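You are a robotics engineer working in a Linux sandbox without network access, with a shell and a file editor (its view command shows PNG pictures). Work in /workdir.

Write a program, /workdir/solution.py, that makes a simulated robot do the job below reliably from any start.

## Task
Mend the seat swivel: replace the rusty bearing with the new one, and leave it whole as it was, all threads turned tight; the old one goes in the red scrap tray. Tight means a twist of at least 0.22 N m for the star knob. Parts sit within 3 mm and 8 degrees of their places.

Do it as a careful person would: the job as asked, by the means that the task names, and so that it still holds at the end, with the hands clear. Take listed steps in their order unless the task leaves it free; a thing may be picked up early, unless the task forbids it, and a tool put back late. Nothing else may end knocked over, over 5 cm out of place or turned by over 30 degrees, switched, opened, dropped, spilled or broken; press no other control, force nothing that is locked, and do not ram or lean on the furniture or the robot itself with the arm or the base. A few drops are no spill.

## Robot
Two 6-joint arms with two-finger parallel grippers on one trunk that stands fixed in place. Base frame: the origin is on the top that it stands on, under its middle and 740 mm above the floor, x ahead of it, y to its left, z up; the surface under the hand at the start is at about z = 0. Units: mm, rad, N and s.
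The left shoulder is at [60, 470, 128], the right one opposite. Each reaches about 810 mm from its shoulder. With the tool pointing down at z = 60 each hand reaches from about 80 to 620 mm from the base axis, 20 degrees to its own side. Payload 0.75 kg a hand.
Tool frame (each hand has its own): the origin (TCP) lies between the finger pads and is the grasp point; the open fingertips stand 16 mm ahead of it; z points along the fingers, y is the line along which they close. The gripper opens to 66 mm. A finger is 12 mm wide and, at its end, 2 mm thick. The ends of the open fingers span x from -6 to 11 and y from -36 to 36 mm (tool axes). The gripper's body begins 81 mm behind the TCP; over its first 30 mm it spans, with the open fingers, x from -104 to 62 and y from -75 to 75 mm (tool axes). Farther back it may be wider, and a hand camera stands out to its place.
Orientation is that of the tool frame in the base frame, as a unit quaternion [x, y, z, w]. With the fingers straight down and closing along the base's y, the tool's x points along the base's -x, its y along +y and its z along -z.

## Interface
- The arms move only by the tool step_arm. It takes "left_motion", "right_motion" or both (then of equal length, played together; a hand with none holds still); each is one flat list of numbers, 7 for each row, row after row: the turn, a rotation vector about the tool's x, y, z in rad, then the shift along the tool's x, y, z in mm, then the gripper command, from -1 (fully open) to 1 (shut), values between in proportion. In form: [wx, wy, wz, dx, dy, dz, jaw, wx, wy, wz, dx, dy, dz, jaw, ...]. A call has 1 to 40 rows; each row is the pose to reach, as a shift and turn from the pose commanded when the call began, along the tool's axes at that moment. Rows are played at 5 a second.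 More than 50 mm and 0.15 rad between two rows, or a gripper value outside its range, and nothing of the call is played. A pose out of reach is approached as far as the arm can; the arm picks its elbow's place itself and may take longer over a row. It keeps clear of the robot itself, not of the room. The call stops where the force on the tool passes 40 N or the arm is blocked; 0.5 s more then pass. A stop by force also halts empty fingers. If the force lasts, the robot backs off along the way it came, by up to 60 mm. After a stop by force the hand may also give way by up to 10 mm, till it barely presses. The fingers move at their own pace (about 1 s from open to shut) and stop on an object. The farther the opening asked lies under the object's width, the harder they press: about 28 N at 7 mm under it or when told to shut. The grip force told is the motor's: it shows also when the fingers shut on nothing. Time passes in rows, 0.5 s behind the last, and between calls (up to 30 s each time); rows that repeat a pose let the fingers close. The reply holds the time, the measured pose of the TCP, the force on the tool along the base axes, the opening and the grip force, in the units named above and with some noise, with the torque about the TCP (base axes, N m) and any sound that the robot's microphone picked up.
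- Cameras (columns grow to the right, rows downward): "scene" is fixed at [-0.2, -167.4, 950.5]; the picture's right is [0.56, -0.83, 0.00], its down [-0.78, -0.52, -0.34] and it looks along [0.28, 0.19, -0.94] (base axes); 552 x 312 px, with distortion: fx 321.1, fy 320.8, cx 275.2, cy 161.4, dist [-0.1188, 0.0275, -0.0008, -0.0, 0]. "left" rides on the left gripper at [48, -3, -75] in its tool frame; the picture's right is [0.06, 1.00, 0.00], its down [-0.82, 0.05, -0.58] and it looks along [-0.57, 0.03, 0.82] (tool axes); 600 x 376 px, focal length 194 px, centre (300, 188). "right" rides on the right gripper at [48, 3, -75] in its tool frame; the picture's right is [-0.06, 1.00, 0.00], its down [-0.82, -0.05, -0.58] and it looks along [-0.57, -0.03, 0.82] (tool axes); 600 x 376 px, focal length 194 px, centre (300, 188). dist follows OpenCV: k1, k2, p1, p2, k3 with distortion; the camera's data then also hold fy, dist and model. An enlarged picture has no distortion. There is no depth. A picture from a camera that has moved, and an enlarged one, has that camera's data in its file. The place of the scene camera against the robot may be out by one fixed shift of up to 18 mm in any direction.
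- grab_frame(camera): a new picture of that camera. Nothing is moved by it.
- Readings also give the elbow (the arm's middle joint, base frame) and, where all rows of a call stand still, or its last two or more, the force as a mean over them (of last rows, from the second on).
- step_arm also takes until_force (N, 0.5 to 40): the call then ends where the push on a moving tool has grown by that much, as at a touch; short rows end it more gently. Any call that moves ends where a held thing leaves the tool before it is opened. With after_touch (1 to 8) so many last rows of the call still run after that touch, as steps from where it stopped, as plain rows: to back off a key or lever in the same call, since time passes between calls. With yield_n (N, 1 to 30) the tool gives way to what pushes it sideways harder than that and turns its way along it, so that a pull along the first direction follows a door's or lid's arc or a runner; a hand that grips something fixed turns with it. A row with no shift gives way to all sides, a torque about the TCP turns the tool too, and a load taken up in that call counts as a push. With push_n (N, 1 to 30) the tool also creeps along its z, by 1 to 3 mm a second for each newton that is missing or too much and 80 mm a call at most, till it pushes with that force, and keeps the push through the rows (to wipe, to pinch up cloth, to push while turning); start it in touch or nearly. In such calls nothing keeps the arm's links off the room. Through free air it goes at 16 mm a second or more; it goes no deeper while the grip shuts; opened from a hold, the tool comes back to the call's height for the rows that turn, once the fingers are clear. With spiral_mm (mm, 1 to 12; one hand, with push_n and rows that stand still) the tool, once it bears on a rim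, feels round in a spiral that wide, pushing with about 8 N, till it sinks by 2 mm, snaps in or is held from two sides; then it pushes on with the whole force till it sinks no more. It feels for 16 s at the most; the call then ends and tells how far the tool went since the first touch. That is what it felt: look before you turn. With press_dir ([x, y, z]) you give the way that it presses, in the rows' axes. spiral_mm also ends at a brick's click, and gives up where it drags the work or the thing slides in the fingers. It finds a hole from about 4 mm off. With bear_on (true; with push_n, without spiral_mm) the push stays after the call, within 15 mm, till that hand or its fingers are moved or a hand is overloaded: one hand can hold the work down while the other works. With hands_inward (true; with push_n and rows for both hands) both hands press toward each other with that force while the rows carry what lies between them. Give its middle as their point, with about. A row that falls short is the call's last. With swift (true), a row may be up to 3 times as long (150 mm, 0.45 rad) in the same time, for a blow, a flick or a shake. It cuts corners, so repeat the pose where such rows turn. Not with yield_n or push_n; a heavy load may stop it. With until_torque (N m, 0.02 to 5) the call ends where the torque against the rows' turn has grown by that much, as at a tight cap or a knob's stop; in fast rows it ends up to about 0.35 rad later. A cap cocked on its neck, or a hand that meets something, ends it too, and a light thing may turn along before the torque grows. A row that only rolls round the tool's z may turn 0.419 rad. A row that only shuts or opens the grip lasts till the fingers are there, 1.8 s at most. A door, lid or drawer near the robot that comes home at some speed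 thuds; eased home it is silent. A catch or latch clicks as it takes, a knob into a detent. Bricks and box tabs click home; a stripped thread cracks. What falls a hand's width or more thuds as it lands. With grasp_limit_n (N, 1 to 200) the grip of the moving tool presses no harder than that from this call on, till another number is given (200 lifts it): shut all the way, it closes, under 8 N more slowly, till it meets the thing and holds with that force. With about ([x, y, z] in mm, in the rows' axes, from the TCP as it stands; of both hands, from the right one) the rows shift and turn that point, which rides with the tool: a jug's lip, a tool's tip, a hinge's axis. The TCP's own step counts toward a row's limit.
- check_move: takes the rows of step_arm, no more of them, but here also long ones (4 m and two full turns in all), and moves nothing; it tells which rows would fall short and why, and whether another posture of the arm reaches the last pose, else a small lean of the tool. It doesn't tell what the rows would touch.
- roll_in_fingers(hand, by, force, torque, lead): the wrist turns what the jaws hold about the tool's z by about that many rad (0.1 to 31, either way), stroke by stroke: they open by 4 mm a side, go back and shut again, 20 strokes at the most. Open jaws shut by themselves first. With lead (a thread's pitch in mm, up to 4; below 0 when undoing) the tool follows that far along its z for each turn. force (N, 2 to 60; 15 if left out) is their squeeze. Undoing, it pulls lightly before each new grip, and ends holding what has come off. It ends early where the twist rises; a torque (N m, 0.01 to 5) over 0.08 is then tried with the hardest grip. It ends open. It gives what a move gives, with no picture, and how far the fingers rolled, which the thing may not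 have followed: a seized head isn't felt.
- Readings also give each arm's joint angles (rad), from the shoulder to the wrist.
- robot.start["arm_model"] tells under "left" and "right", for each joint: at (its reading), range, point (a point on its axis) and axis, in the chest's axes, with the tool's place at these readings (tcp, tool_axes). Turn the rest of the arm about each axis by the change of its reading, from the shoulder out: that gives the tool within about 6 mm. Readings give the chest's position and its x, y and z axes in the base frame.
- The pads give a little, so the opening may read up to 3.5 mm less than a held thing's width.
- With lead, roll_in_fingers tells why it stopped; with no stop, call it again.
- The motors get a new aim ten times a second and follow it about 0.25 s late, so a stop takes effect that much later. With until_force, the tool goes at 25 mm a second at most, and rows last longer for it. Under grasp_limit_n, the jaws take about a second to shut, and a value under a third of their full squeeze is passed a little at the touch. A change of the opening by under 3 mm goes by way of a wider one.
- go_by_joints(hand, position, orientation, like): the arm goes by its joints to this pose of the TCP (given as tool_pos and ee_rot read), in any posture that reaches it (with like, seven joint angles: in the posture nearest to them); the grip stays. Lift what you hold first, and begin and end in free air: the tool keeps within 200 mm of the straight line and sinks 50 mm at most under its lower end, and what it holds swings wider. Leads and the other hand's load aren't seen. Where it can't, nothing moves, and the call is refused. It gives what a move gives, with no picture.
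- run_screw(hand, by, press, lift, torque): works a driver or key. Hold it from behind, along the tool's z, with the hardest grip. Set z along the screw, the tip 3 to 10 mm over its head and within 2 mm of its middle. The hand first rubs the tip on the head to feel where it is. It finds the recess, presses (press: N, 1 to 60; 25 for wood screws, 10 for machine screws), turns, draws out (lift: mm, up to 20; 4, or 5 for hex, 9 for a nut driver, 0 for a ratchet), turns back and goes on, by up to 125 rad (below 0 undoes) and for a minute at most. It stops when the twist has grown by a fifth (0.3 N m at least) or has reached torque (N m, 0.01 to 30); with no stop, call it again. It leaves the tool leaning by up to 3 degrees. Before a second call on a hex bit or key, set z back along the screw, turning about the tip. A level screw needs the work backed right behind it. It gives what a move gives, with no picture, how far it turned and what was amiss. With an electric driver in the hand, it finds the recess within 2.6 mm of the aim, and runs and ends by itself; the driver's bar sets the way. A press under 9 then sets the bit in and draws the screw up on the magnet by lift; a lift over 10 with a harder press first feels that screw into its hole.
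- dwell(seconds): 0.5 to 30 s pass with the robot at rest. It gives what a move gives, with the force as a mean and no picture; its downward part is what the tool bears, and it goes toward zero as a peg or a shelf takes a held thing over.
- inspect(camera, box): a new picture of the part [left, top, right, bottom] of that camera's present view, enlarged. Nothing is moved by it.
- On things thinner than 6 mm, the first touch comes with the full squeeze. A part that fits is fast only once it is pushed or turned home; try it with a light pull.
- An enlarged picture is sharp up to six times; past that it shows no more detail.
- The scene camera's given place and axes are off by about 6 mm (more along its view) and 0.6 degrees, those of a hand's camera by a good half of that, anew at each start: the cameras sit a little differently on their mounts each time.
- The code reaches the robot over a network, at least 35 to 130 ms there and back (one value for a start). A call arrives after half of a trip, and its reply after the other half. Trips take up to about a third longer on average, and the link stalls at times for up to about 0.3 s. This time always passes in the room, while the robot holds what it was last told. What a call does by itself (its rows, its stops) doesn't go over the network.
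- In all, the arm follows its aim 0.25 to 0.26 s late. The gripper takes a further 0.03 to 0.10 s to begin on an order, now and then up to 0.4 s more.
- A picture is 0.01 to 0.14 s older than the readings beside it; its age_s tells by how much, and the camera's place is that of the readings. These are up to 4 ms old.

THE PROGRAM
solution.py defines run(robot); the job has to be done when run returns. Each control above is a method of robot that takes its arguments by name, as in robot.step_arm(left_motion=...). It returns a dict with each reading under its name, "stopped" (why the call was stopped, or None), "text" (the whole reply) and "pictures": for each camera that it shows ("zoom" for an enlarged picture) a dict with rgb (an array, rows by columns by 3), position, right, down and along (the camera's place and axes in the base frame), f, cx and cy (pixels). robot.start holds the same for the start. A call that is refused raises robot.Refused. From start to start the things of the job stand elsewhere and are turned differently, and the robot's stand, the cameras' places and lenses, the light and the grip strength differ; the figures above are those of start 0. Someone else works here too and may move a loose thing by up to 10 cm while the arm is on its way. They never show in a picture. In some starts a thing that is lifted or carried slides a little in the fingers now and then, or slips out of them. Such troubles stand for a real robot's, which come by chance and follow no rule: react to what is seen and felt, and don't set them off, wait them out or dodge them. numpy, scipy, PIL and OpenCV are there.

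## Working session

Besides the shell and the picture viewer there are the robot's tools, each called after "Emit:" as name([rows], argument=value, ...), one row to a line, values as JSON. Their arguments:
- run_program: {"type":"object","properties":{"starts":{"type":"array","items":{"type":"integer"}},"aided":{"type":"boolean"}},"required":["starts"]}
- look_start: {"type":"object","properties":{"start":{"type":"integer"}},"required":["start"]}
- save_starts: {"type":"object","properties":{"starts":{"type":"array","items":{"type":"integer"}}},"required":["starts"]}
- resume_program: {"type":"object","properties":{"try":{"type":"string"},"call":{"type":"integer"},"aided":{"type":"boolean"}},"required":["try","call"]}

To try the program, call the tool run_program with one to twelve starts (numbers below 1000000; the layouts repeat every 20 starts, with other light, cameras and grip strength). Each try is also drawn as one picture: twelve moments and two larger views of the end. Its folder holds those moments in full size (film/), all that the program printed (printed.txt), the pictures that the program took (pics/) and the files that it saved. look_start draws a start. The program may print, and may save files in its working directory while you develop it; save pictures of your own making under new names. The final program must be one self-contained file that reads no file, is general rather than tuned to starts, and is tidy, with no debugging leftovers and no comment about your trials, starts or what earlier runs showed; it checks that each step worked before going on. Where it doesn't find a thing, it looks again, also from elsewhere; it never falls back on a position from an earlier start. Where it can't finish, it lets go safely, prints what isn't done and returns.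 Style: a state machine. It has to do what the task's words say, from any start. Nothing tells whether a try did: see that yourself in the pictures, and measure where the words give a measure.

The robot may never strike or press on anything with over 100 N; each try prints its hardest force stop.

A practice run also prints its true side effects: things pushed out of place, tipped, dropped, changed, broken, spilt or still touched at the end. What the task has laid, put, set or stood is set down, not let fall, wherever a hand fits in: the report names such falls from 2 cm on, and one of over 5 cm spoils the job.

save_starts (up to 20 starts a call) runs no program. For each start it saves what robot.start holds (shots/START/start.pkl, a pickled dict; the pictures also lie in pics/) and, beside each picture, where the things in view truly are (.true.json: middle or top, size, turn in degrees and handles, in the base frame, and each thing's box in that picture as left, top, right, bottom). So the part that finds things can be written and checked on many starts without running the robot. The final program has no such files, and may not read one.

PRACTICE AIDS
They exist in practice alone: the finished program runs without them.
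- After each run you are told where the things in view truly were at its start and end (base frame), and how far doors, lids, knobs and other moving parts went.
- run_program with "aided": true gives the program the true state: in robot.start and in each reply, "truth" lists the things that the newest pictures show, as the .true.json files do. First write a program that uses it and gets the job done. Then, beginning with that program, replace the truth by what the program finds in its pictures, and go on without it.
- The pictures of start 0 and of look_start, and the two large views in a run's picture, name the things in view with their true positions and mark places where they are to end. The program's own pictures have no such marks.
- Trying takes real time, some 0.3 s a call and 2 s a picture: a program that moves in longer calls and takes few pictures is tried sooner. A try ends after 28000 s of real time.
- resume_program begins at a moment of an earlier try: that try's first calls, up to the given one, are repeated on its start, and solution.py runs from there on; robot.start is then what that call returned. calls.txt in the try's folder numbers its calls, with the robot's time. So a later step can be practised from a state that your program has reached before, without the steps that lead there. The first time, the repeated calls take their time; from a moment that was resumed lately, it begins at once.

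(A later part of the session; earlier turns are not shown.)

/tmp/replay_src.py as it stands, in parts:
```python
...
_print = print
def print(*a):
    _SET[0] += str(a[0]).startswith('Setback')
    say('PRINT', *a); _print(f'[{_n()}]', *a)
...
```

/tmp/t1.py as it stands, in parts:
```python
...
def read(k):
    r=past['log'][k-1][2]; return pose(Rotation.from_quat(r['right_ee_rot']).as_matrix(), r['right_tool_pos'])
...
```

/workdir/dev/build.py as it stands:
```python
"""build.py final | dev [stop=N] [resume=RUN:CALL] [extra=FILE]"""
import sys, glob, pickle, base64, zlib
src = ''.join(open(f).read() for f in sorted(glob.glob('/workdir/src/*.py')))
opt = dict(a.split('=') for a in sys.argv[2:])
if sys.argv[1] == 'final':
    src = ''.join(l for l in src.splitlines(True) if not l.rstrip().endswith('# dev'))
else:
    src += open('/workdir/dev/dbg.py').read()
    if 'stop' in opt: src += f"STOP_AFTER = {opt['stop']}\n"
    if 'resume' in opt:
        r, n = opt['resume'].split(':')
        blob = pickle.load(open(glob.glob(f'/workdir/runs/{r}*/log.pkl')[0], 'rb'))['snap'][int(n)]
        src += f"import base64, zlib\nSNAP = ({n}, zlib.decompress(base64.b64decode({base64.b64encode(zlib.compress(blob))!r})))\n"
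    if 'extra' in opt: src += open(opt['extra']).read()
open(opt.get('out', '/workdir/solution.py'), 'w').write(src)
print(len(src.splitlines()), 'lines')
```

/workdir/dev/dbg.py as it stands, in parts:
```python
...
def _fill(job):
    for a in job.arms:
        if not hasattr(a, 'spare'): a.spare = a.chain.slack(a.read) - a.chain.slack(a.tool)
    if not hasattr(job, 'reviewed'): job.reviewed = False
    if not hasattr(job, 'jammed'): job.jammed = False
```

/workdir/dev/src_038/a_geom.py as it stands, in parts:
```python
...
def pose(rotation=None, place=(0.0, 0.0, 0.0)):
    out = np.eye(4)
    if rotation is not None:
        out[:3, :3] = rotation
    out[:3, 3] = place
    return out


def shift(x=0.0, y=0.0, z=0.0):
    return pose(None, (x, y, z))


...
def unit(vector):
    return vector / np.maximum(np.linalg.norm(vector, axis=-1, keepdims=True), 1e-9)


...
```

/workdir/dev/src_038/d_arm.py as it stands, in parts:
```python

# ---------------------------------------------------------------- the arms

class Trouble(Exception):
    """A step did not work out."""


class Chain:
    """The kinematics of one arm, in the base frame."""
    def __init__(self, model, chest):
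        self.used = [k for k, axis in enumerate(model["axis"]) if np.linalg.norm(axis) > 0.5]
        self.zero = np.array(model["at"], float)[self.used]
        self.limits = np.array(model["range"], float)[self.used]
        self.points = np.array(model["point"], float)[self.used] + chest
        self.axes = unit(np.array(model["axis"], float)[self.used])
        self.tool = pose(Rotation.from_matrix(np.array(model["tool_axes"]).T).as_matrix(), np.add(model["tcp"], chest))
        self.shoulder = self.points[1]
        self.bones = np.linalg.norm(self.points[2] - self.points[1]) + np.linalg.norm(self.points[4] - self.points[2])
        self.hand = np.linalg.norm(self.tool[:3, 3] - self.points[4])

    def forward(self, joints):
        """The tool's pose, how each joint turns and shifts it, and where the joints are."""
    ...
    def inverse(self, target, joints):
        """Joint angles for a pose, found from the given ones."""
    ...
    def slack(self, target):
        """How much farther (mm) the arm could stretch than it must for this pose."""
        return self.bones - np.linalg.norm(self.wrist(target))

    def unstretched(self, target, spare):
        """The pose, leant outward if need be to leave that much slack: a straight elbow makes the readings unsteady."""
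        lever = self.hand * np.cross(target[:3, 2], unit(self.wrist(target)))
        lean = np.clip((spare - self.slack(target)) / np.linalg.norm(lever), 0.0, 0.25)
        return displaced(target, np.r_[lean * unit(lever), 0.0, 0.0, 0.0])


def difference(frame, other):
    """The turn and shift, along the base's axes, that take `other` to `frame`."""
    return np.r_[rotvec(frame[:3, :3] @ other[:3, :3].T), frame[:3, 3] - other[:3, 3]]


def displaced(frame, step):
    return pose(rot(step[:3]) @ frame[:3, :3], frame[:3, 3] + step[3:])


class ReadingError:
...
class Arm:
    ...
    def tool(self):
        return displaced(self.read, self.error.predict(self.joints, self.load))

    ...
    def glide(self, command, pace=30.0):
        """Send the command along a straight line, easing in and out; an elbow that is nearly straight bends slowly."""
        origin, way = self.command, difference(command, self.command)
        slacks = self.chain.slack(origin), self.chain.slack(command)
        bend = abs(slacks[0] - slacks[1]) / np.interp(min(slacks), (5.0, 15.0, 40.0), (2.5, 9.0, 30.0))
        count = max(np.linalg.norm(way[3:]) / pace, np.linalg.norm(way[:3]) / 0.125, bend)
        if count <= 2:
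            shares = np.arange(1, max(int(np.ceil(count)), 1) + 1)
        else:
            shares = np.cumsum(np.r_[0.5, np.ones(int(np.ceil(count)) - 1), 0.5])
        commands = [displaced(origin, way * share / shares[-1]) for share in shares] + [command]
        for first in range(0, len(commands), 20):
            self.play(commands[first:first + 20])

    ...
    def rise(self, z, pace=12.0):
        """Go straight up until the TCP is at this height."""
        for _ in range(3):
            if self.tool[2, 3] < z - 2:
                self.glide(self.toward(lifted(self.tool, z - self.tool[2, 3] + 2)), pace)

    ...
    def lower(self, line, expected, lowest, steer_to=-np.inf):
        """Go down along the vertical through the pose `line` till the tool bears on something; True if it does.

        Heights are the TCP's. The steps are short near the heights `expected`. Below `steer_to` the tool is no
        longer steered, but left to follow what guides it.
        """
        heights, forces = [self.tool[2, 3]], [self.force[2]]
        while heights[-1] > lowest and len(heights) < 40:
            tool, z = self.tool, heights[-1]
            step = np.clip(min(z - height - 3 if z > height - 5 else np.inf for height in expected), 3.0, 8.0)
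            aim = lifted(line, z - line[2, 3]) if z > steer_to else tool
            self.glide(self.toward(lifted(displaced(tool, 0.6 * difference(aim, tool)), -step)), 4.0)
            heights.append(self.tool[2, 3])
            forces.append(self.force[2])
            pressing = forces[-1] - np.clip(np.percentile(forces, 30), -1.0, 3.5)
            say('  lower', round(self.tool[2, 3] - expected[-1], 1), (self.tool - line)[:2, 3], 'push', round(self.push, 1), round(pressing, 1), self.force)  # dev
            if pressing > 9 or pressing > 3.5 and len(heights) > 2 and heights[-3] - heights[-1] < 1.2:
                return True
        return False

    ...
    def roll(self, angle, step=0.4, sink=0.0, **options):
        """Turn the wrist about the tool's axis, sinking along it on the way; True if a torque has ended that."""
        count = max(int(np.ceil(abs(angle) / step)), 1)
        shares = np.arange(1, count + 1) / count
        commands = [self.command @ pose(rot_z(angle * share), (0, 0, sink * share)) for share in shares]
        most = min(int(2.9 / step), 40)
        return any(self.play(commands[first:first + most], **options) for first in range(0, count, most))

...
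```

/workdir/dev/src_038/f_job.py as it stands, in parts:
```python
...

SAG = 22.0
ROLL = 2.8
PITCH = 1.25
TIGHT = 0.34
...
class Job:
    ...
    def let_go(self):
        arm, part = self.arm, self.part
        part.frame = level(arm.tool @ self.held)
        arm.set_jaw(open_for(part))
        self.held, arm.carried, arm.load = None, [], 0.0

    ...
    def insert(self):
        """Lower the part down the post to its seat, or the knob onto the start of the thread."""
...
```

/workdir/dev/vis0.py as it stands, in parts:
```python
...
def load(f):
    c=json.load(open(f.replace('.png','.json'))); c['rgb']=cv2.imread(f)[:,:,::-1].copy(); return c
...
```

View /workdir/runs/039_start125/film.png

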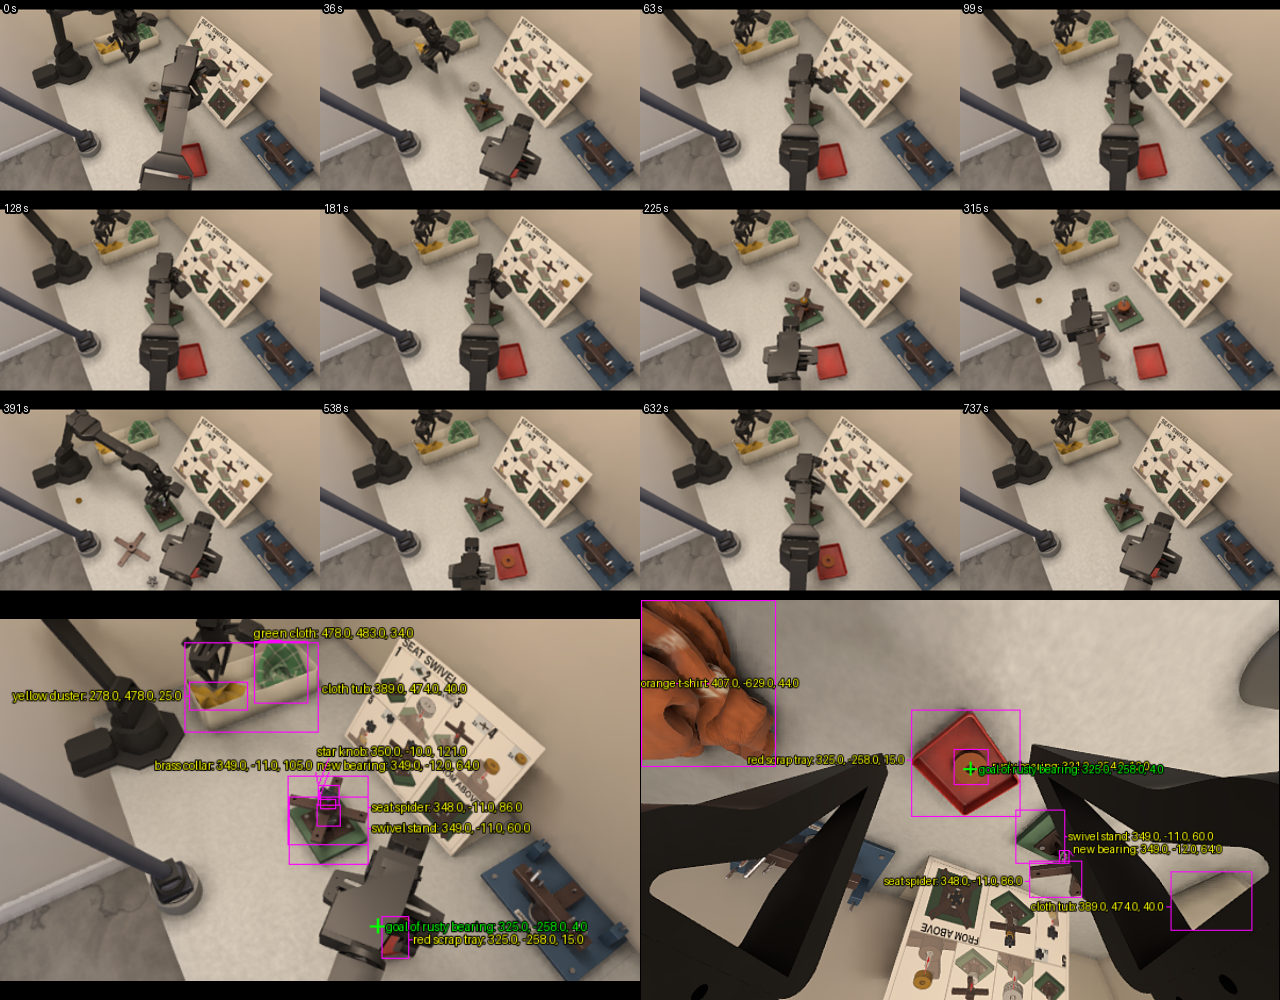

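```bash
cd /workdir; grep "leant" runs/022_start20/say.txt | cut -c1-400; python - <<'E'
import pickle, numpy as np
np.set_printoptions(precision=2, suppress=True, linewidth=200)
L=pickle.load(open('runs/039_start125/log.pkl','rb'))
m=L['start']['arm_model']['left']
for k in m: print(k, np.array(m[k]).tolist())
for i in range(336,357):
    n,kw,r=L['log'][i]
    if n=='step_arm': print(i+1,n,len(kw.get('left_motion',[]))//7, np.array(r['left_tool_pos']),np.array(r['left_joint angles']),np.array(r['left_elbow']), np.array(r['left_contact_force']))
print(L['log'][341][2]['text'])
E
ls runs/039_start125/film; awk -F'[][]' '$2>=170 && $2<=200' runs/039_start125/say.txt | cut -c1-200
```

```text
[485]   >> step_arm {} stopped in row 4 (left hand): the arm was blocked (upper arm on something outside); the commanded pose is now the measured one | the left upper arm leant on something, up to 47 N | hardest press of base, trunk or arm so far: 46 N | stopped in row 4 (left hand): the arm was blocked (upper arm on something outside); the commanded pose is now the measured one
[486]   >> step_arm {} stopped in row 4 (left hand): the arm was blocked (upper arm on something outside); the commanded pose is now the measured one | the left upper arm leant on something, up to 51 N | hardest press of base, trunk or arm so far: 50 N | stopped in row 4 (left hand): the arm was blocked (upper arm on something outside); the commanded pose is now the measured one
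[487]   >> step_arm {} stopped in row 5 (left hand): the arm was blocked (upper arm on something outside); the commanded pose is now the measured one | the left upper arm leant on something, up to 52 N | hardest press of base, trunk or arm so far: 52 N | stopped in row 5 (left hand): the arm was blocked (upper arm on something outside); the commanded pose is now the measured one
[488]   >> step_arm {} stopped in row 5 (left hand): the arm was blocked (upper arm on something outside); the commanded pose is now the measured one | the left upper arm leant on something, up to 54 N | hardest press of base, trunk or arm so far: 53 N | stopped in row 5 (left hand): the arm was blocked (upper arm on something outside); the commanded pose is now the measured one
at [1.04877, 0.26738, 0.0, 0.95644, 0.00244, 1.93313, 1.04371]
range [[-3.05433, 3.05433], [-1.81514, 1.22173], [0.0, 0.0], [0.03491, 3.10669], [-3.05433, 3.05433], [-1.8326, 2.19911], [-3.05433, 3.05433]]
point [[60.0, 470.0, -48.0], [60.0, 470.0, 0.0], [60.0, 470.0, 0.0], [128.2, 351.5, 273.6], [222.0, 188.5, 341.6], [268.8, 106.9, 375.6], [267.8, 108.2, 270.9]]
axis [[0.0, 0.0, -1.0], [0.8668, 0.4986, 0.0], [0.0, 0.0, 0.0], [0.8668, 0.4986, 0.0], [-0.4689, 0.8152, -0.34], [0.8672, 0.4979, -0.0023], [0.0096, -0.0122, 0.9999]]
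slides [False, False, False, False, False, False, False]
tcp [267.0, 109.4, 175.9]
tool_axes [[-0.9999, 0.0051, 0.0089], [0.0052, 0.9999, 0.0122], [-0.0088, 0.0122, -0.9999]]
337 step_arm 0 [266.  323.8 230.1] [ 0.67 -0.35  0.    1.93 -0.06  1.57 -0.02] [ 23.1 499.1 430.1] [ 1.7 -1.5  0.8]
338 step_arm 0 [266.  323.9 230. ] [ 0.67 -0.35  0.    1.93 -0.06  1.57 -0.02] [ 23.1 499.1 430.1] [ 1.8 -1.9  2.2]
339 step_arm 0 [266.  323.9 230. ] [ 0.67 -0.35  0.    1.93 -0.06  1.57 -0.02] [ 23.1 499.1 430.1] [ 1.1 -1.4  0. ]
340 step_arm 0 [266.  323.9 230. ] [ 0.67 -0.35  0.    1.93 -0.06  1.57 -0.02] [ 23.1 499.1 430.1] [ 0.9 -1.3  1.2]
341 step_arm 2 [263.9 324.7 247.1] [ 0.67 -0.35  0.    1.87 -0.06  1.63 -0.02] [ 23.1 499.1 430.1] [-0.2  0.7 -5.3]
342 step_arm 20 [146.3 285.4 159.1] [ 1.03 -0.49  0.    2.27  0.1   1.36 -1.09] [ 13.9 546.9 420. ] [ 0.2  1.2 -4. ]
344 step_arm 12 [ 43.1 245.2  97.4] [ 1.49 -0.32  0.    2.36  0.19  1.14 -1.86] [ 56.7 506.  431.9] [ 1.1 -1.6  3.3]
345 step_arm 2 [ 38.7 249.7  86.4] [ 1.5  -0.3   0.    2.39  0.2   1.11 -1.87] [ 57.9 502.2 431.9] [ 0.8 -1.   4.7]
347 step_arm 6 [ 36.3 246.2  38.2] [ 1.5  -0.17  0.    2.47  0.25  0.92 -1.95] [ 61.1 460.9 433.9] [-0.1 -1.5  4.9]
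349 step_arm 2 [ 36.2 247.   27.5] [ 1.5  -0.14  0.    2.49  0.26  0.86 -1.97] [ 61.1 453.  433. ] [ 0.6 -0.4  3.6]
350 step_arm 7 [ 36.7 246.   17. ] [ 1.49 -0.1   0.    2.49  0.28  0.83 -1.99] [ 62.1 441.1 431.9] [-0.1 -0.9  7.1]
351 step_arm 7 [ 36.3 246.9  17.7] [ 1.5  -0.11  0.    2.5   0.27  0.83 -1.98] [ 62.  443.2 433.1] [ 0.8 -2.1  5.4]
352 step_arm 2 [ 36.1 246.5  17.5] [ 1.5  -0.11  0.    2.5   0.27  0.82 -1.99] [ 62.  443.2 433.1] [-0.3 -1.3  6.3]
353 step_arm 5 [ 35.4 252.7  37.4] [ 1.5  -0.17  0.    2.48  0.25  0.93 -1.94] [ 61.  461.9 433.9] [ 0.1  0.  -7. ]
354 step_arm 2 [ 36.4 252.7  43.2] [ 1.5  -0.19  0.    2.47  0.24  0.95 -1.93] [ 60.  468.1 434. ] [-0.3  0.6 -7.5]
356 step_arm 11 [ 36.9 249.  149.1] [ 1.51 -0.38  0.    2.23  0.19  1.36 -1.8 ] [ 57.1 524.9 429. ] [ 0.2 -0.6 -5.3]
357 step_arm 5 [ 36.9 248.8 150.4] [ 1.51 -0.38  0.    2.23  0.19  1.36  0.  ] [ 56.8 525.9 428.9] [ 0.6 -1.2 -2.4]
time: 471.3
left_tool_pos: [146.3, 285.4, 159.1]
left_ee_rot: [0.866, 0.497, -0.052, 0.0]
left_contact_force: [0.2, 1.2, -4.0]
left_wrist_torque: [-0.27, -0.06, 0.01]
left_grip_width: 44.1
left_gripper_force: 0.1
left_joint angles: [1.033, -0.494, 0.0, 2.274, 0.105, 1.365, -1.089]
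left_elbow: [13.9, 546.9, 420.0]
right_tool_pos: [247.7, -325.0, 229.7]
right_ee_rot: [-0.332, 0.943, -0.019, 0.001]
right_contact_force: [1.9, 1.4, 2.2]
right_wrist_torque: [-0.11, 0.22, -0.01]
right_grip_width: 65.9
right_gripper_force: 0.0
right_joint angles: [0.689, -0.394, 0.0, 1.96, -0.037, 1.588, 0.01]
right_elbow: [12.9, -508.0, 428.1]
left joints allow a turn about the tool's z of: [1.92, -4.014]
the left upper arm leant on something, up to 36 N
chest position: [0.1, 0.2, 127.9]
chest axes: [[1.0, 0.0, 0.0], [0.0, 1.0, 0.0], [0.0, 0.0, 1.0]]
hardest press of base, trunk or arm so far: 32 N
stops so far: 1
stopped in row 15 (left hand): the arm was blocked; the commanded pose is now the measured one
00_0s.png
01_36s.png
02_63s.png
03_99s.png
04_128s.png
05_181s.png
06_225s.png
07_315s.png
08_391s.png
09_538s.png
10_632s.png
11_737s.png
[170]   see brass collar 281/284=0.99 z 100.7 tint [0.32 1.38] off [ 0.01  0.02 -0.13] [-0.04  0.12  0.  ]
[170] STATE grasp brass collar table right t 249.8
[173] settle 2 [-0.42  0.08  0.08] [ 0.36 -0.04 -0.09] push 1.3
[174] shut brass collar 28.1 [-0.06 -0.39 -1.49]
[174] STATE lift brass collar table right t 256.6
[177]   see brass collar 196/197=0.99 z 139.1 tint [0.33 1.63] off [-0.09  0.44  0.07] [-0.37  0.12 -0.  ]
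[178]   see stand 253/256=0.99
[178] sight right innov [ 0.13 -0.18 -0.13] [-0.32 -0.54  0.05] left [-0.37 -0.29 -0.  ] J6 -0.01
[178] STATE carry brass collar table right t 259.3
[178] aim brass collar table 0.0 [185.  80.   0.]
[179]   >> step_arm {} stopped in row 9 (right hand): the held thing left the tool; the commanded pose is now the measured one | heard: thud | stopped in row 9 (right hand): the held thing left the to
[179] PRINT Setback: the arm was stopped
[179] STATE recover brass collar table right t 262.4
[182] STATE take_stock brass collar table right t 266.5
[183]   see brass collar 27/195=0.14 z 7.2 tint [0.   0.02] off [11.13  5.19  7.16] [0.05 0.01 0.  ]
[183]   see brass collar tip1.6 19/101=0.19 z 0.4 tint [0.   0.02] off [ 1.3  10.74  0.37] [ -0.26  -0.26 -40.09]
[185]   see brass collar 128/136=0.94 z -5.2 tint [0.31 1.27] off [-3.85  4.71 -5.19] [-0.34 -0.07 -0.  ]
[185] spotted brass collar tip 0.0 [ 21.65 240.21  -5.19] slant 0.0 scrapped False
[185] STATE choose brass collar table right t 266.5
[185] plan spider table strain 10.6 right 0.14 0.58
[185] STATE approach spider table right t 266.5
[189]   see stand 291/302=0.96
[189] sight right innov [-0.05 -0.02  0.19] [-0.2   0.38 -0.34] left [-0.01  0.02 -0.02] J6 -0.64
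[190]   see spider 504/526=0.96 z 72.1 tint [0.2  0.09] off [0.2  0.09 0.09] [-0.28  0.06  0.08]
[192]   see stand 279/284=0.98
[192] sight right innov [-0.15 -0.04  0.01] [-0.21  0.37  0.  ] left [-0.04  0.1  -0.02] J6 -0.64
[193]   see spider 462/476=0.97 z 72.0 tint [0.21 0.11] off [ 0.02  0.07 -0.11] [-0.38  0.06  0.05]
[193] STATE grasp spider table right t 276.3
[196] settle 2 [ 0.24 -0.2   0.22] [-0.08  0.42  0.77] push 5.9
[197] shut spider 39.4 [ 1.66 -0.28 -1.18]
[197] STATE lift spider table right t 286.2
[200]   see spider 334/339=0.99 z 138.9 tint [0.21 0.11] off [-0.15 -0.44  0.12] [-0.69 -0.22  0.1 ]
```

```bash
cd /workdir; grep -H -B1 "does not go down the post" runs/02[4-9]*/say.txt runs/03*/say.txt | grep inserted | cut -c1-120; python - <<'E'
import pickle, glob, numpy as np
np.set_printoptions(precision=1, suppress=True, linewidth=200)
out=[]
for d in sorted(glob.glob('runs/039_*')+glob.glob('runs/034_*')+glob.glob('runs/022_start20')):
    try: L=pickle.load(open(d+'/log.pkl','rb'))
    except Exception as e: print(d,e); continue
    E=np.array([r['left_elbow']+r['right_elbow'] for n,kw,r in L['log'] if 'left_elbow' in r])
    print(d, E[E[:,1].argmax(),:3], E[E[:,4].argmin(),3:], [np.array(r['left_elbow']) for n,kw,r in L['log'] if 'leant on' in r['text']][:4])
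E
```

```text
runs/024_start43/say.txt-[369] inserted brass collar over rest 19.7 [-0.98 -1.38]
runs/027_start71/say.txt-[458] inserted star knob over rest 4.0 [-0.27  1.61]
runs/027_start74/say.txt-[332] inserted spider over rest 27.9 [0.29 1.48]
runs/027_start74/say.txt-[352] inserted spider over rest 28.0 [0.69 1.1 ]
runs/027_start83/say.txt-[301] inserted new bearing over rest 44.4 [-0.53 -2.21]
runs/031_start86/say.txt-[379] inserted new bearing over rest 40.0 [0.37 0.13]
runs/034_start108/say.txt-[420] inserted star knob over rest 3.6 [0.1  0.27]
runs/034_start121/say.txt-[342] inserted spider over rest 28.2 [-1.63  1.15]
runs/039_start127/say.txt-[420] inserted star knob over rest 6.2 [0.27 0.47]
runs/039_start131/say.txt-[462] inserted star knob over rest 9.0 [-0.81  0.28]
runs/022_start20 [ 32.  565.  417.1] [  11. -521.  426.] [array([ 32. , 565. , 417.1]), array([ 32. , 565. , 417.1]), array([ 32. , 565. , 417.1]), array([ 32. , 565. , 417.1])]
runs/034_start104 [ 15.8 501.1 429. ] [   8.9 -517.1  425.9] []
runs/034_start105 [ 15.1 506.  428. ] [  35.  -515.1  430. ] []
runs/034_start106 [ 11.9 507.1 428. ] [  24.  -521.   428.1] []
runs/034_start107 [ 19.  502.1 429.1] [   9.1 -509.9  427. ] []
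runs/034_start108 [ 22.  498.  429.9] [  20.1 -494.2  430. ] []
runs/034_start109 [  6.9 516.9 425.9] [  17.  -533.   423.9] []
runs/034_start110 [ 16.1 504.1 429. ] [  10.  -507.   427.1] []
runs/034_start111 [  5.  513.2 426. ] [  16.1 -516.1  427.1] []
runs/034_start114 [  9.2 510.9 427. ] [  14.9 -503.9  429. ] []
runs/034_start116 [ 35.2 512.  430. ] [  10.9 -502.2  427.8] []
runs/034_start121 [ 19.9 497.8 430.1] [  18.  -502.   429.1] []
runs/034_start123 [ 12.  508.  427.9] [  29.  -523.8  428. ] []
runs/039_start124 [ 15.3 502.1 429.1] [   8.9 -519.   426. ] []
runs/039_start125 [ 13.9 546.9 420. ] [  36.  -521.1  429. ] [array([ 13.9, 546.9, 420. ]), array([ 56.7, 506. , 431.9])]
runs/039_start126 [  5.9 511.9 426. ] [  19.  -501.9  429. ] []
runs/039_start127 [ 13.  506.9 428.1] [  11.2 -509.2  426.9] []
runs/039_start128 [ 23.1 497.9 430.2] [  24.  -491.9  430.9] []
runs/039_start129 [  7.8 516.  425.9] [  23.1 -533.   425.1] []
runs/039_start130 [ 47.  508.  430.9] [   7.9 -508.1  426.9] []
runs/039_start131 [  6.2 512.1 426. ] [  15.9 -514.   427. ] []
runs/039_start132 [  6.1 511.2 426. ] [   9.2 -519.1  426. ] []
runs/039_start133 [  1.9 517.  424.9] [  17.9 -502.1  429. ] []
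runs/039_start135 [  6.2 511.  426. ] [  33.  -513.1  429.9] []
runs/039_start137 [  3.  516.  424.9] [  13.  -507.1  427.9] []
```

```bash
cd /workdir; python - <<'E'
import sys; sys.path.insert(0,'dev'); from ed import *
sub(D,"""        self.bones = np.linalg.norm(self.points[2] - self.points[1]) + np.linalg.norm(self.points[4] - self.points[2])
""","""        self.upper, self.fore = np.linalg.norm(self.points[[1, 4]] - self.points[2], axis=1)
""")
sub(D,"return self.bones - np.linalg.norm(self.wrist(target))","return self.upper + self.fore - np.linalg.norm(self.wrist(target))")
sub(D,"""        return displaced(target, np.r_[lean * unit(lever), 0.0, 0.0, 0.0])
""","""        return displaced(target, np.r_[lean * unit(lever), 0.0, 0.0, 0.0])

    def tucked(self, target):
        \"\"\"The pose, moved away from the shoulder if the elbow would else swing out sideways into the room.\"\"\"
        for _ in range(4):
            wrist = self.wrist(target)
            far, out = np.linalg.norm(wrist), unit(wrist * [1, 1, 0])
            fold = np.arccos(min((self.upper ** 2 + far ** 2 - self.fore ** 2) / (2 * self.upper * far), 1.0))
            swing = -self.upper * np.cos(np.arcsin(wrist[2] / far) + fold) * abs(out[1])
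            target = shift(*(0.6 * max(swing - ELBOW_ROOM, 0.0) * out)) @ target
        return target
""")
sub(D,"""        commands = [displaced(origin, way * share / shares[-1]) for share in shares] + [command]
""","""        commands = [self.chain.tucked(displaced(origin, way * share / shares[-1])) for share in (*shares, shares[-1])]
""")
sub(D,"""# ---------------------------------------------------------------- the arms

""","""# ---------------------------------------------------------------- the arms

ELBOW_ROOM = 45.0
SAG = 22.0


""")
sub(F,"SAG = 22.0\n","")
sub(D,"""            if pressing > 9 or pressing > 3.5 and len(heights) > 2 and heights[-3] - heights[-1] < 1.2:
""","""            stalled = len(heights) > 2 and heights[-3] - heights[-1] < 1.2 and heights[-1] < expected[0] + 2
            if pressing > (3.5 if stalled else 9):
""")
sub(D,"""        Heights are the TCP's. The steps are short near the heights `expected`. Below `steer_to` the tool is no
        longer steered, but left to follow what guides it.
""","""        Heights are the TCP's. The steps are short near the heights `expected`; well above them only a firm push counts.
        Below `steer_to` the tool is no longer steered, but left to follow what guides it.
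""")
s=open('dev/dbg.py').read()
s=s.replace("    for a in job.arms:\n        if not hasattr(a, 'spare')","    for a in job.arms:\n        a.chain.upper, a.chain.fore = np.linalg.norm(a.chain.points[[1, 4]] - a.chain.points[2], axis=1)\n        if not hasattr(a, 'spare')")
open('dev/dbg.py','w').write(s)
E
grep -n bones src/*; python dev/build.py final out=/tmp/fin.py; awk 'length>120' /tmp/fin.py; python - <<'E'
import sys, pickle; sys.path.insert(0,'/tmp')
from fin import *
np.set_printoptions(precision=1, suppress=True, linewidth=200)
L=pickle.load(open('/workdir/runs/039_start125/log.pkl','rb'))
st=L['start']
for side in ('left','right'):
  ch=Chain(st['arm_model'][side], np.array(st['chest position'],float)); print(ch.upper,ch.fore,ch.hand)
  for i in ((340,341,343,344,346,348,355) if side=='left' else (340,)):
    r=L['log'][i][2]
    T=pose(Rotation.from_quat(r[side+'_ee_rot']).as_matrix(), r[side+'_tool_pos'])
    j=np.array(r[side+'_joint angles'])[ch.used]
    U=ch.tucked(T)
    print(i+1, T[:3,3], np.array(r[side+'_elbow']), '->', U[:3,3], ch.forward(ch.inverse(U,j))[2][2])
E
python dev/build.py dev stop=4 resume=039_start125:335
```

```text
1810 lines
305.86018047467377 300.00253332263713 199.72375922758914
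341 [263.9 324.7 247.1] [ 23.1 499.1 430.1] -> [263.9 324.7 247.1] [ 22.8 499.6 430. ]
342 [146.3 285.4 159.1] [ 13.9 546.9 420. ] -> [163.8 256.1 159.1] [ 32.4 516.6 428.9]
344 [ 43.1 245.2  97.4] [ 56.7 506.  431.9] -> [ 43.1 245.2  97.4] [ 57.3 505.8 431.7]
345 [ 38.7 249.7  86.4] [ 57.9 502.2 431.9] -> [ 38.7 249.7  86.4] [ 57.9 501.9 432.1]
347 [ 36.3 246.2  38.2] [ 61.1 460.9 433.9] -> [ 36.3 246.2  38.2] [ 60.8 460.8 433.6]
349 [ 36.2 247.   27.5] [ 61.1 453.  433. ] -> [ 36.2 247.   27.5] [ 61.3 453.3 433.3]
356 [ 36.9 249.  149.1] [ 57.1 524.9 429. ] -> [ 37.4 240.2 149.1] [ 57.4 515.4 430.4]
305.89646941408137 300.0065332621942 199.72468550482185
341 [ 247.6 -325.1  229.1] [  12.9 -508.   428.1] -> [ 247.6 -325.1  229.1] [  13.7 -508.   427.8]
1955 lines
```

Emit:
resume_program(try="039_start125", call=335)

```text
start 125: the program ran to its end; ended at 753 s after 185 calls; force stops 0; side effects: none; picture: runs/040_start125/film.png
truly, at the start (base frame, mm): new bearing middle [384.0, 144.0, 8.0], turned 165.0 degrees; seat spider middle [349.0, -11.0, 86.0], turned -90.0 degrees; brass collar middle [349.0, -11.0, 105.0], turned -90.0 degrees; star knob middle [349.0, -12.0, 121.0], turned -90.0 degrees; rusty bearing middle [349.0, -11.0, 64.0], turned -90.0 degrees; scrap top [325.0, -257.0, 4.0], turned -110.0 degrees; red scrap tray middle [325.0, -257.0, 15.0], turned -110.0 degrees; swivel stand middle [349.0, -11.0, 60.0], turned -90.0 degrees; leaflet middle [633.0, 6.0, 133.0], turned -87.0 degrees
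truly, at the end (base frame, mm): new bearing middle [349.0, -12.0, 64.0], turned 151.0 degrees; seat spider middle [348.0, -11.0, 86.0], turned -91.0 degrees; brass collar middle [349.0, -12.0, 105.0], turned 53.0 degrees; star knob middle [350.0, -11.0, 121.0], turned 9.0 degrees; rusty bearing middle [321.0, -254.0, 12.0], turned -166.0 degrees; scrap top [325.0, -258.0, 4.0], turned -110.0 degrees; red scrap tray middle [325.0, -258.0, 15.0], turned -110.0 degrees; yellow duster middle [278.0, 478.0, 25.0], its own corners [[383.0, 517.0, 5.0], [330.0, 433.0, 29.0], [223.0, 416.0, 39.0], [223.0, 545.0, 61.0]], 21% lying open; cloth tub middle [389.0, 474.0, 40.0], turned -90.0 degrees; green cloth middle [478.0, 483.0, 34.0], its own corners [[509.0, 480.0, 5.0], [454.0, 398.0, 7.0], [545.0, 405.0, 53.0], [494.0, 580.0, 62.0]], 26% lying open; swivel stand middle [349.0, -11.0, 60.0], turned -90.0 degrees; orange t-shirt middle [407.0, -629.0, 44.0], its own corners (two of the hem, then the upper outer ends) [[414.0, -723.0, 3.0], [388.0, -618.0, 2.0], [533.0, -709.0, 12.0], [347.0, -697.0, 1.0]], the middle of its top edge [438.0, -519.0, 4.0], 12% lying open
[520] left to do: []
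[520] real 231 cpu 11 sim 752.9 pics 33
```

```bash
cd /workdir; grep -c "leant\|hardest press" runs/040_start125/say.txt; awk -F'[][]' '$2<=362' runs/040_start125/say.txt | cut -c1-170; grep -A22 "STATE insert star" runs/040_start125/say.txt | cut -c1-150;  grep "tighten" runs/040_start125/say.txt runs/039_start125/say.txt runs/039_start124/say.txt
```

```text
0
[335] STATE approach brass collar post left t 0
[345]   see brass collar 232/233=1.00 z 6.0 tint [0.29 1.16] off [ 2.96 -0.03 11.23] [0.08 0.35 0.  ]
[345] spotted brass collar tip 0.0 [ 24.44 241.2    6.04] slant 0.0 scrapped True
[347]   see brass collar 233/233=1.00 z 5.6 tint [0.27 1.15] off [-0.66 -0.75 -0.46] [0.28 0.65 0.  ]
[347] spotted brass collar tip 0.0 [ 24.08 240.27   5.58] slant 0.0 scrapped True
[347] STATE grasp brass collar post left t 475.8
[350] settle 2 [ 0.02 -0.11  0.28] [ 0.21 -0.14  0.15] push 6.7
[351] shut brass collar 27.7 [ 0.24  0.22 -0.45]
[351] STATE lift brass collar post left t 482.2
[354]   see brass collar 196/196=1.00 z 32.0 tint [0.27 1.15] off [ 0.12  0.26 -0.54] [0.49 0.54 0.  ]
[354] STATE carry brass collar post left t 484.8
[354] held brass collar slide 0.4 z -0.2 tilt 0.014
[354] aim brass collar post 0.0 [348.08  -7.39 101.  ]
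[359]   see brass collar 194/196=0.99 z 130.6 tint [0.33 1.53] off [ 0.13 -0.04  0.15] [-0.16 -0.09  0.  ]
[359] STATE line_up brass collar post left t 494.1
[360]   see stand 281/293=0.96
[360] sight left innov [-0.18 -0.27 -0.03] [ 0.07 -0.29  0.1 ] left [-0.36  0.25  0.  ] J6 -0.0
[415] STATE insert star knob post right t 567.6
[416]   lower 1.5 [-0.16  0.48] push 15.9 -0.3 [13.8 20.3  2.7]
[417]   lower 0.1 [0.05 0.72] push 17.8 1.4 [13.  21.9  4.6]
[418]   lower 0.1 [0.06 0.65] push 18.6 2.1 [13.7 21.3  5.6]
[419]   lower 0.1 [0.05 0.66] push 18.2 3.8 [11.1 18.4  7.3]
[419] inserted star knob over rest 0.1 [0.05 0.66]
[419] STATE screw star knob post right t 572.0
[422] stroke 139.9 8.0 0.07
[423]   eased -10.9 [-1.4 -4.  -9.8] 140.0
[424]   pull 0.2 -23.0
[426] STATE wind star knob post right t 582.6
[429]   see stand 280/287=0.98
[429] sight right innov [ 0.28  0.11 -0.13] [ 0.32 -0.36 -0.31] left [ 0.07 -0.21 -0.02] J6 -2.08
[430]   see star knob 263/286=0.92 z 116.6 tint [ 0.03 -0.01] off [-0.89  0.64 -0.07] [ 0.12  0.01 -1.38]
[430] knob [  0.74   0.16 116.6 ] 175.1408300059878
[430] STATE grasp star knob post right t 586.3
[437] settle 7 [-0.23 -0.14  0.17] [ 0.15 -0.43 -1.17] push 6.2
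[438] shut star knob 39.4 [-0.42  0.01 -1.38]
[438] STATE screw star knob post right t 602.7
[440] stroke 137.2 11.6 0.03
[441] STATE wind star knob post right t 609.5
[444]   see stand 280/292=0.96
[444] sight right innov [ 0.17 -0.17  0.05] [-0.74 -0.32 -0.17] left [-0.2  -0.17 -0.07] J6 -2.22
runs/040_start125/say.txt:[505] STATE tighten star knob post right t 736.0
runs/040_start125/say.txt:[505]   tighten 0.061 -0.179 0.0
runs/040_start125/say.txt:[506]   tighten 0.059 0.031 0.032
runs/040_start125/say.txt:[507]   tighten 0.068 0.25 0.053
runs/040_start125/say.txt:[508]   tighten 0.093 0.245 0.059
runs/040_start125/say.txt:[509]   tighten 0.122 0.324 0.057
runs/040_start125/say.txt:[510]   tighten 0.148 0.315 0.061
runs/040_start125/say.txt:[511]   tighten 0.173 0.353 0.066
runs/039_start125/say.txt:[495] STATE tighten star knob post right t 720.2
runs/039_start125/say.txt:[495]   tighten -0.307 -0.157 0.0
runs/039_start125/say.txt:[496]   tighten -0.309 0.05 0.03
runs/039_start125/say.txt:[497]   tighten -0.291 0.224 0.044
runs/039_start125/say.txt:[498]   tighten -0.267 0.277 0.049
runs/039_start125/say.txt:[499]   tighten -0.237 0.302 0.05
runs/039_start125/say.txt:[500]   tighten -0.211 0.324 0.056
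runs/039_start125/say.txt:[501]   tighten -0.188 0.372 0.061
runs/039_start124/say.txt:[568] STATE tighten star knob post left t 828.3
runs/039_start124/say.txt:[568]   tighten 0.017 -0.12 0.0
runs/039_start124/say.txt:[569]   tighten 0.017 0.148 0.033
runs/039_start124/say.txt:[570]   tighten 0.031 0.254 0.048
runs/039_start124/say.txt:[571]   tighten 0.054 0.305 0.055
runs/039_start124/say.txt:[572]   tighten 0.08 0.273 0.06
runs/039_start124/say.txt:[573]   tighten 0.11 0.362 0.059
```

```bash
cd /workdir; grep -m1 "STATE unscrew" runs/039_start126/say.txt; grep "STATE tighten" runs/039_start126/say.txt; cat > dev/x_break.py <<'E'
def HOOK(job, name):
    def probe():
        arm = job.arm
        def sweep(step, n, tag, stop=None):
            out = []
            for _ in range(n):
                arm.roll(step); out.append((round(arm.rolled, 3), round(arm.twist, 2)))
                if stop and arm.twist >= stop: break
            _print(tag, ' '.join(f'{a}:{b}' for a, b in out))
        sweep(-0.02, 30, 'undo as found')
        sweep(0.03, 40, 'tighten', TIGHT)
        sweep(-0.02, 34, 'undo mine')
        sweep(0.03, 40, 'tighten', TIGHT)
        job.let_go(); arm.rise(arm.tool[2, 3] + 40)
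    return probe
E
```

```text
[44] STATE unscrew star knob table right t 63.6
[514] STATE tighten star knob post right t 764.9
```

```bash
cd /workdir; python dev/build.py dev stop=4 resume=039_start126:44 extra=dev/x_break.py
```

```text
1970 lines
```

Emit:
resume_program(try="039_start126", call=44)

```text
start 126: the program ran to its end; ended at 160 s after 119 calls; force stops 0; side effects: none; picture: runs/041_start126/film.png
truly, at the start (base frame, mm): new bearing middle [363.0, 293.0, 8.0], turned -117.0 degrees; seat spider middle [349.0, -11.0, 86.0], turned -90.0 degrees; brass collar middle [349.0, -11.0, 105.0], turned -90.0 degrees; star knob middle [349.0, -12.0, 121.0], turned -90.0 degrees; rusty bearing middle [349.0, -11.0, 64.0], turned -90.0 degrees; scrap top [330.0, -266.0, 4.0], turned -102.0 degrees; swivel stand middle [349.0, -11.0, 60.0], turned -90.0 degrees; red scrap tray middle [330.0, -266.0, 15.0], turned -102.0 degrees; leaflet middle [617.0, -23.0, 133.0], turned -87.0 degrees; yellow duster middle [278.0, 478.0, 25.0], its own corners [[383.0, 517.0, 5.0], [331.0, 433.0, 29.0], [223.0, 416.0, 39.0], [223.0, 545.0, 61.0]], 21% lying open; cloth tub middle [389.0, 474.0, 40.0], turned -90.0 degrees; green cloth middle [478.0, 483.0, 34.0], its own corners [[509.0, 479.0, 5.0], [455.0, 398.0, 7.0], [545.0, 405.0, 53.0], [495.0, 580.0, 62.0]], 26% lying open
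truly, at the end (base frame, mm): new bearing middle [363.0, 293.0, 8.0], turned -117.0 degrees; seat spider middle [349.0, -11.0, 86.0], turned -90.0 degrees; brass collar middle [349.0, -11.0, 105.0], turned -90.0 degrees; star knob middle [349.0, -12.0, 121.0], turned -105.0 degrees; rusty bearing middle [349.0, -11.0, 64.0], turned -90.0 degrees; scrap top [330.0, -266.0, 4.0], turned -102.0 degrees; swivel stand middle [349.0, -11.0, 60.0], turned -90.0 degrees; yellow duster middle [278.0, 478.0, 25.0], its own corners [[383.0, 517.0, 5.0], [331.0, 433.0, 29.0], [223.0, 416.0, 39.0], [223.0, 545.0, 61.0]], 21% lying open; leaflet middle [617.0, -23.0, 133.0], turned -87.0 degrees; cloth tub middle [389.0, 474.0, 40.0], turned -90.0 degrees; red scrap tray middle [330.0, -266.0, 15.0], turned -102.0 degrees; green cloth middle [478.0, 483.0, 34.0], its own corners [[509.0, 479.0, 5.0], [455.0, 398.0, 7.0], [545.0, 405.0, 53.0], [495.0, 580.0, 62.0]], 26% lying open
undo as found 1.922:-0.1 1.908:-0.11 1.881:-0.08 1.864:-0.11 1.84:-0.08 1.819:-0.1 1.801:-0.1 1.775:-0.06 1.754:-0.07 1.735:-0.06 1.716:-0.06 1.695:-0.05 1.677:-0.06 1.66:-0.05 1.635:-0.06 1.616:-0.05 1.593:-0.1 1.574:-0.06 1.555:-0.05 1.534:-0.08 1.515:-0.05 1.494:-0.06 1.475:-0.08 1.457:-0.03 1.44:-0.02 1.415:-0.08 1.396:-0.05 1.375:-0.06 1.356:-0.05 1.337:-0.04
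tighten 1.346:0.07 1.372:0.04 1.408:0.08 1.435:0.04 1.466:0.05 1.492:0.08 1.524:0.05 1.555:0.06 1.585:0.02 1.614:0.07 1.646:0.04 1.677:0.02 1.709:0.02 1.74:0.07 1.766:0.08 1.791:0.05 1.822:0.06 1.85:0.04 1.881:0.1 1.911:0.11 1.944:0.11 1.969:0.14 1.998:0.11 2.025:0.16 2.054:0.17 2.075:0.24 2.105:0.25 2.131:0.28 2.161:0.3 2.187:0.32 2.215:0.38
undo mine 2.218:0.18 2.218:-0.0 2.218:-0.13 2.21:-0.35 2.189:-0.29 2.164:-0.24 2.147:-0.25 2.122:-0.23 2.1:-0.19 2.075:-0.15 2.058:-0.18 2.032:-0.15 2.009:-0.15 1.99:-0.13 1.969:-0.13 1.953:-0.09 1.929:-0.12 1.908:-0.13 1.888:-0.09 1.866:-0.11 1.847:-0.06 1.827:-0.07 1.806:-0.08 1.785:-0.07 1.766:-0.08 1.744:-0.01 1.724:-0.05 1.703:-0.04 1.684:-0.08 1.667:-0.05 1.648:-0.05 1.623:-0.1 1.602:-0.02 1.583:-0.04
tighten 1.592:0.04 1.623:0.1 1.653:0.05 1.681:0.03 1.714:0.04 1.742:0.08 1.772:0.08 1.803:0.08 1.829:0.11 1.857:0.08 1.894:0.17 1.916:0.1 1.95:0.11 1.977:0.14 2.004:0.21 2.032:0.16 2.059:0.22 2.091:0.24 2.119:0.28 2.142:0.31 2.173:0.33 2.196:0.37
[163] left to do: ['the rusty bearing is not in the scrap tray', 'the new bearing is not on the post', 'the star knob is not tight', 'the swivel has not been seen to be whole']
[163] real 136 cpu 1 sim 160.2 pics 0
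```

```bash
cd /workdir; sed -i 's/^        sweep(-0.02, 30.*$//; s/^        sweep(-0.02, 34.*$//' dev/x_break.py; python - <<'E'
s=open('/workdir/dev/x_break.py').read()
s=s.replace("        sweep(0.03, 40, 'tighten', TIGHT)\n","",1).replace("sweep(0.03, 40, 'tighten', TIGHT)","sweep(0.03, 26, 'tighten', 0.5)")
open('/workdir/dev/x_break.py','w').write(s); print(s)
E
python dev/build.py dev stop=4 resume=039_start126:44 extra=dev/x_break.py
```

```text
def HOOK(job, name):
    def probe():
        arm = job.arm
        def sweep(step, n, tag, stop=None):
            out = []
            for _ in range(n):
                arm.roll(step); out.append((round(arm.rolled, 3), round(arm.twist, 2)))
                if stop and arm.twist >= stop: break
            _print(tag, ' '.join(f'{a}:{b}' for a, b in out))


        sweep(0.03, 26, 'tighten', 0.5)
        job.let_go(); arm.rise(arm.tool[2, 3] + 40)
    return probe

1969 lines
```

Emit:
resume_program(try="039_start126", call=44)

```text
start 126: the program ran to its end; ended at 88 s after 28 calls; force stops 0; side effects: none; picture: runs/042_start126/film.png
truly, at the start (base frame, mm): new bearing middle [363.0, 293.0, 8.0], turned -117.0 degrees; seat spider middle [349.0, -11.0, 86.0], turned -90.0 degrees; brass collar middle [349.0, -11.0, 105.0], turned -90.0 degrees; star knob middle [349.0, -12.0, 121.0], turned -90.0 degrees; rusty bearing middle [349.0, -11.0, 64.0], turned -90.0 degrees; scrap top [330.0, -266.0, 4.0], turned -102.0 degrees; swivel stand middle [349.0, -11.0, 60.0], turned -90.0 degrees; red scrap tray middle [330.0, -266.0, 15.0], turned -102.0 degrees; leaflet middle [617.0, -23.0, 133.0], turned -87.0 degrees; yellow duster middle [278.0, 478.0, 25.0], its own corners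 [[383.0, 517.0, 5.0], [331.0, 433.0, 29.0], [223.0, 416.0, 39.0], [223.0, 545.0, 61.0]], 21% lying open; cloth tub middle [389.0, 474.0, 40.0], turned -90.0 degrees; green cloth middle [478.0, 483.0, 34.0], its own corners [[509.0, 479.0, 5.0], [455.0, 398.0, 7.0], [545.0, 405.0, 53.0], [495.0, 580.0, 62.0]], 26% lying open
truly, at the end (base frame, mm): new bearing middle [363.0, 293.0, 8.0], turned -117.0 degrees; seat spider middle [349.0, -11.0, 86.0], turned -90.0 degrees; brass collar middle [349.0, -11.0, 105.0], turned -90.0 degrees; star knob middle [349.0, -12.0, 121.0], turned -110.0 degrees; rusty bearing middle [349.0, -11.0, 64.0], turned -90.0 degrees; scrap top [330.0, -266.0, 4.0], turned -102.0 degrees; swivel stand middle [349.0, -11.0, 60.0], turned -90.0 degrees; yellow duster middle [278.0, 478.0, 25.0], its own corners [[383.0, 517.0, 5.0], [331.0, 433.0, 29.0], [223.0, 416.0, 39.0], [223.0, 545.0, 61.0]], 21% lying open; leaflet middle [617.0, -23.0, 133.0], turned -87.0 degrees; cloth tub middle [389.0, 474.0, 40.0], turned -90.0 degrees; red scrap tray middle [330.0, -266.0, 15.0], turned -102.0 degrees; green cloth middle [478.0, 483.0, 34.0], its own corners [[509.0, 479.0, 5.0], [455.0, 398.0, 7.0], [545.0, 405.0, 53.0], [495.0, 580.0, 62.0]], 26% lying open
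tighten 1.937:0.12 1.969:0.13 1.998:0.17 2.025:0.16 2.054:0.21 2.082:0.2 2.11:0.23 2.131:0.28 2.162:0.3 2.187:0.35 2.218:0.38 2.238:0.46 2.267:0.41 2.318:0.26 2.332:0.37 2.375:0.28 2.403:0.29 2.438:0.28 2.461:0.32 2.494:0.27 2.534:0.19 2.574:0.08 2.597:0.21 2.635:0.09 2.662:0.12 2.684:0.23
[72] left to do: ['the rusty bearing is not in the scrap tray', 'the new bearing is not on the post', 'the star knob is not tight', 'the swivel has not been seen to be whole']
[72] real 28 cpu 0 sim 88.4 pics 0
```

```bash
cd /workdir; for d in runs/02[4-9]_* runs/03[0-9]_*; do [ -f $d/say.txt ] || continue; n=$(grep -c "STATE tighten" $d/say.txt); [ $n -gt 0 ] && echo "$n $(grep -c '\]   tighten' $d/say.txt) $(grep '\]   tighten' $d/say.txt | tail -2 | awk '{printf "%s/%s ", $4, $5}') $d"; done | sort -k1,1n -k2,2n | awk '{h[$1" "$2]++; last[$1" "$2]=$0} END{for(k in h) print k, "x"h[k], last[k]}' | sort -k1,1n -k2,2n
```

```text
1 3 x3 1 3 0.168/0.03 0.343/0.049  runs/039_start131
1 4 x4 1 4 0.33/0.051 0.342/0.058  runs/027_start71
1 5 x6 1 5 0.338/0.059 0.37/0.059  runs/024_start41
1 6 x28 1 6 0.339/0.067 0.405/0.067  runs/037_start111
1 7 x32 1 7 0.339/0.055 0.383/0.063  runs/031_start103
1 8 x6 1 8 0.34/0.06 0.382/0.072  runs/027_start73
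1 12 x1 1 12 0.336/0.057 0.417/0.059  runs/025_start57
1 17 x1 1 17 0.322/0.052 0.361/0.049  runs/025_start69
```

```bash
cd /workdir; for d in 025_start57 025_start69 039_start131 027_start71; do echo $d; grep '\]   tighten' runs/$d/say.txt | awk '{printf "%s:%s/%s  ", $3,$4, $5}'; echo; done;  for d in runs/02[4-9]_* runs/03[0-9]_*; do [ -f $d/say.txt ] || continue; grep '\]   tighten' $d/say.txt | tail -1 | awk -v d=$d '{print $5, $4, d}'; done | sort -n | head -8; grep -h "\] stroke" runs/039_*/say.txt runs/034_*/say.txt | awk '{s+=$5; q+=$5*$5; n++} END{print s/n, sqrt(q/n-s*s/n/n), n}'; for d in runs/039_* runs/034_*; do grep -h "\] stroke" $d/say.txt | awk '{s+=$5; n++} END{if(n) printf "%.3f ", s/n}'; done
```

```text
025_start57
-0.056:-0.174/0.0  -0.058:0.045/0.032  -0.04:0.227/0.041  -0.016:0.274/0.05  0.007:0.302/0.057  0.037:0.325/0.056  0.063:0.312/0.061  0.098:0.304/0.055  0.127:0.258/0.054  0.152:0.336/0.06  0.185:0.336/0.057  0.213:0.417/0.059  
025_start69
0.003:-0.244/0.0  0.002:0.105/0.032  0.023:0.211/0.039  0.049:0.201/0.043  0.075:0.256/0.046  0.106:0.221/0.047  0.133:0.237/0.051  0.176:0.175/0.035  0.218:0.052/0.023  0.244:0.137/0.026  0.272:0.056/0.028  0.309:0.043/0.023  0.326:0.062/0.034  0.354:0.215/0.036  0.374:0.264/0.048  0.398:0.322/0.052  0.429:0.361/0.049  
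039_start131
-0.03:-0.042/0.0  -0.03:0.168/0.03  -0.019:0.343/0.049  
027_start71
-0.017:-0.11/0.0  -0.019:0.152/0.03  -0.01:0.33/0.051  0.012:0.342/0.058  
0.049 0.343 runs/039_start131
0.049 0.361 runs/025_start69
0.05 0.346 runs/033_start99
0.05 0.361 runs/025_start60
0.05 0.362 runs/027_start11
0.052 0.344 runs/034_start108
0.052 0.345 runs/029_start91
0.052 0.346 runs/034_start123
0.0496273 0.0201512 161
0.053 0.051 0.059 0.064 0.030 0.060 0.049 0.053 0.050 0.034 0.061 0.047 0.039 0.047 0.061 0.044 0.047 0.057 0.039 0.039 0.053 0.053 0.051 
```

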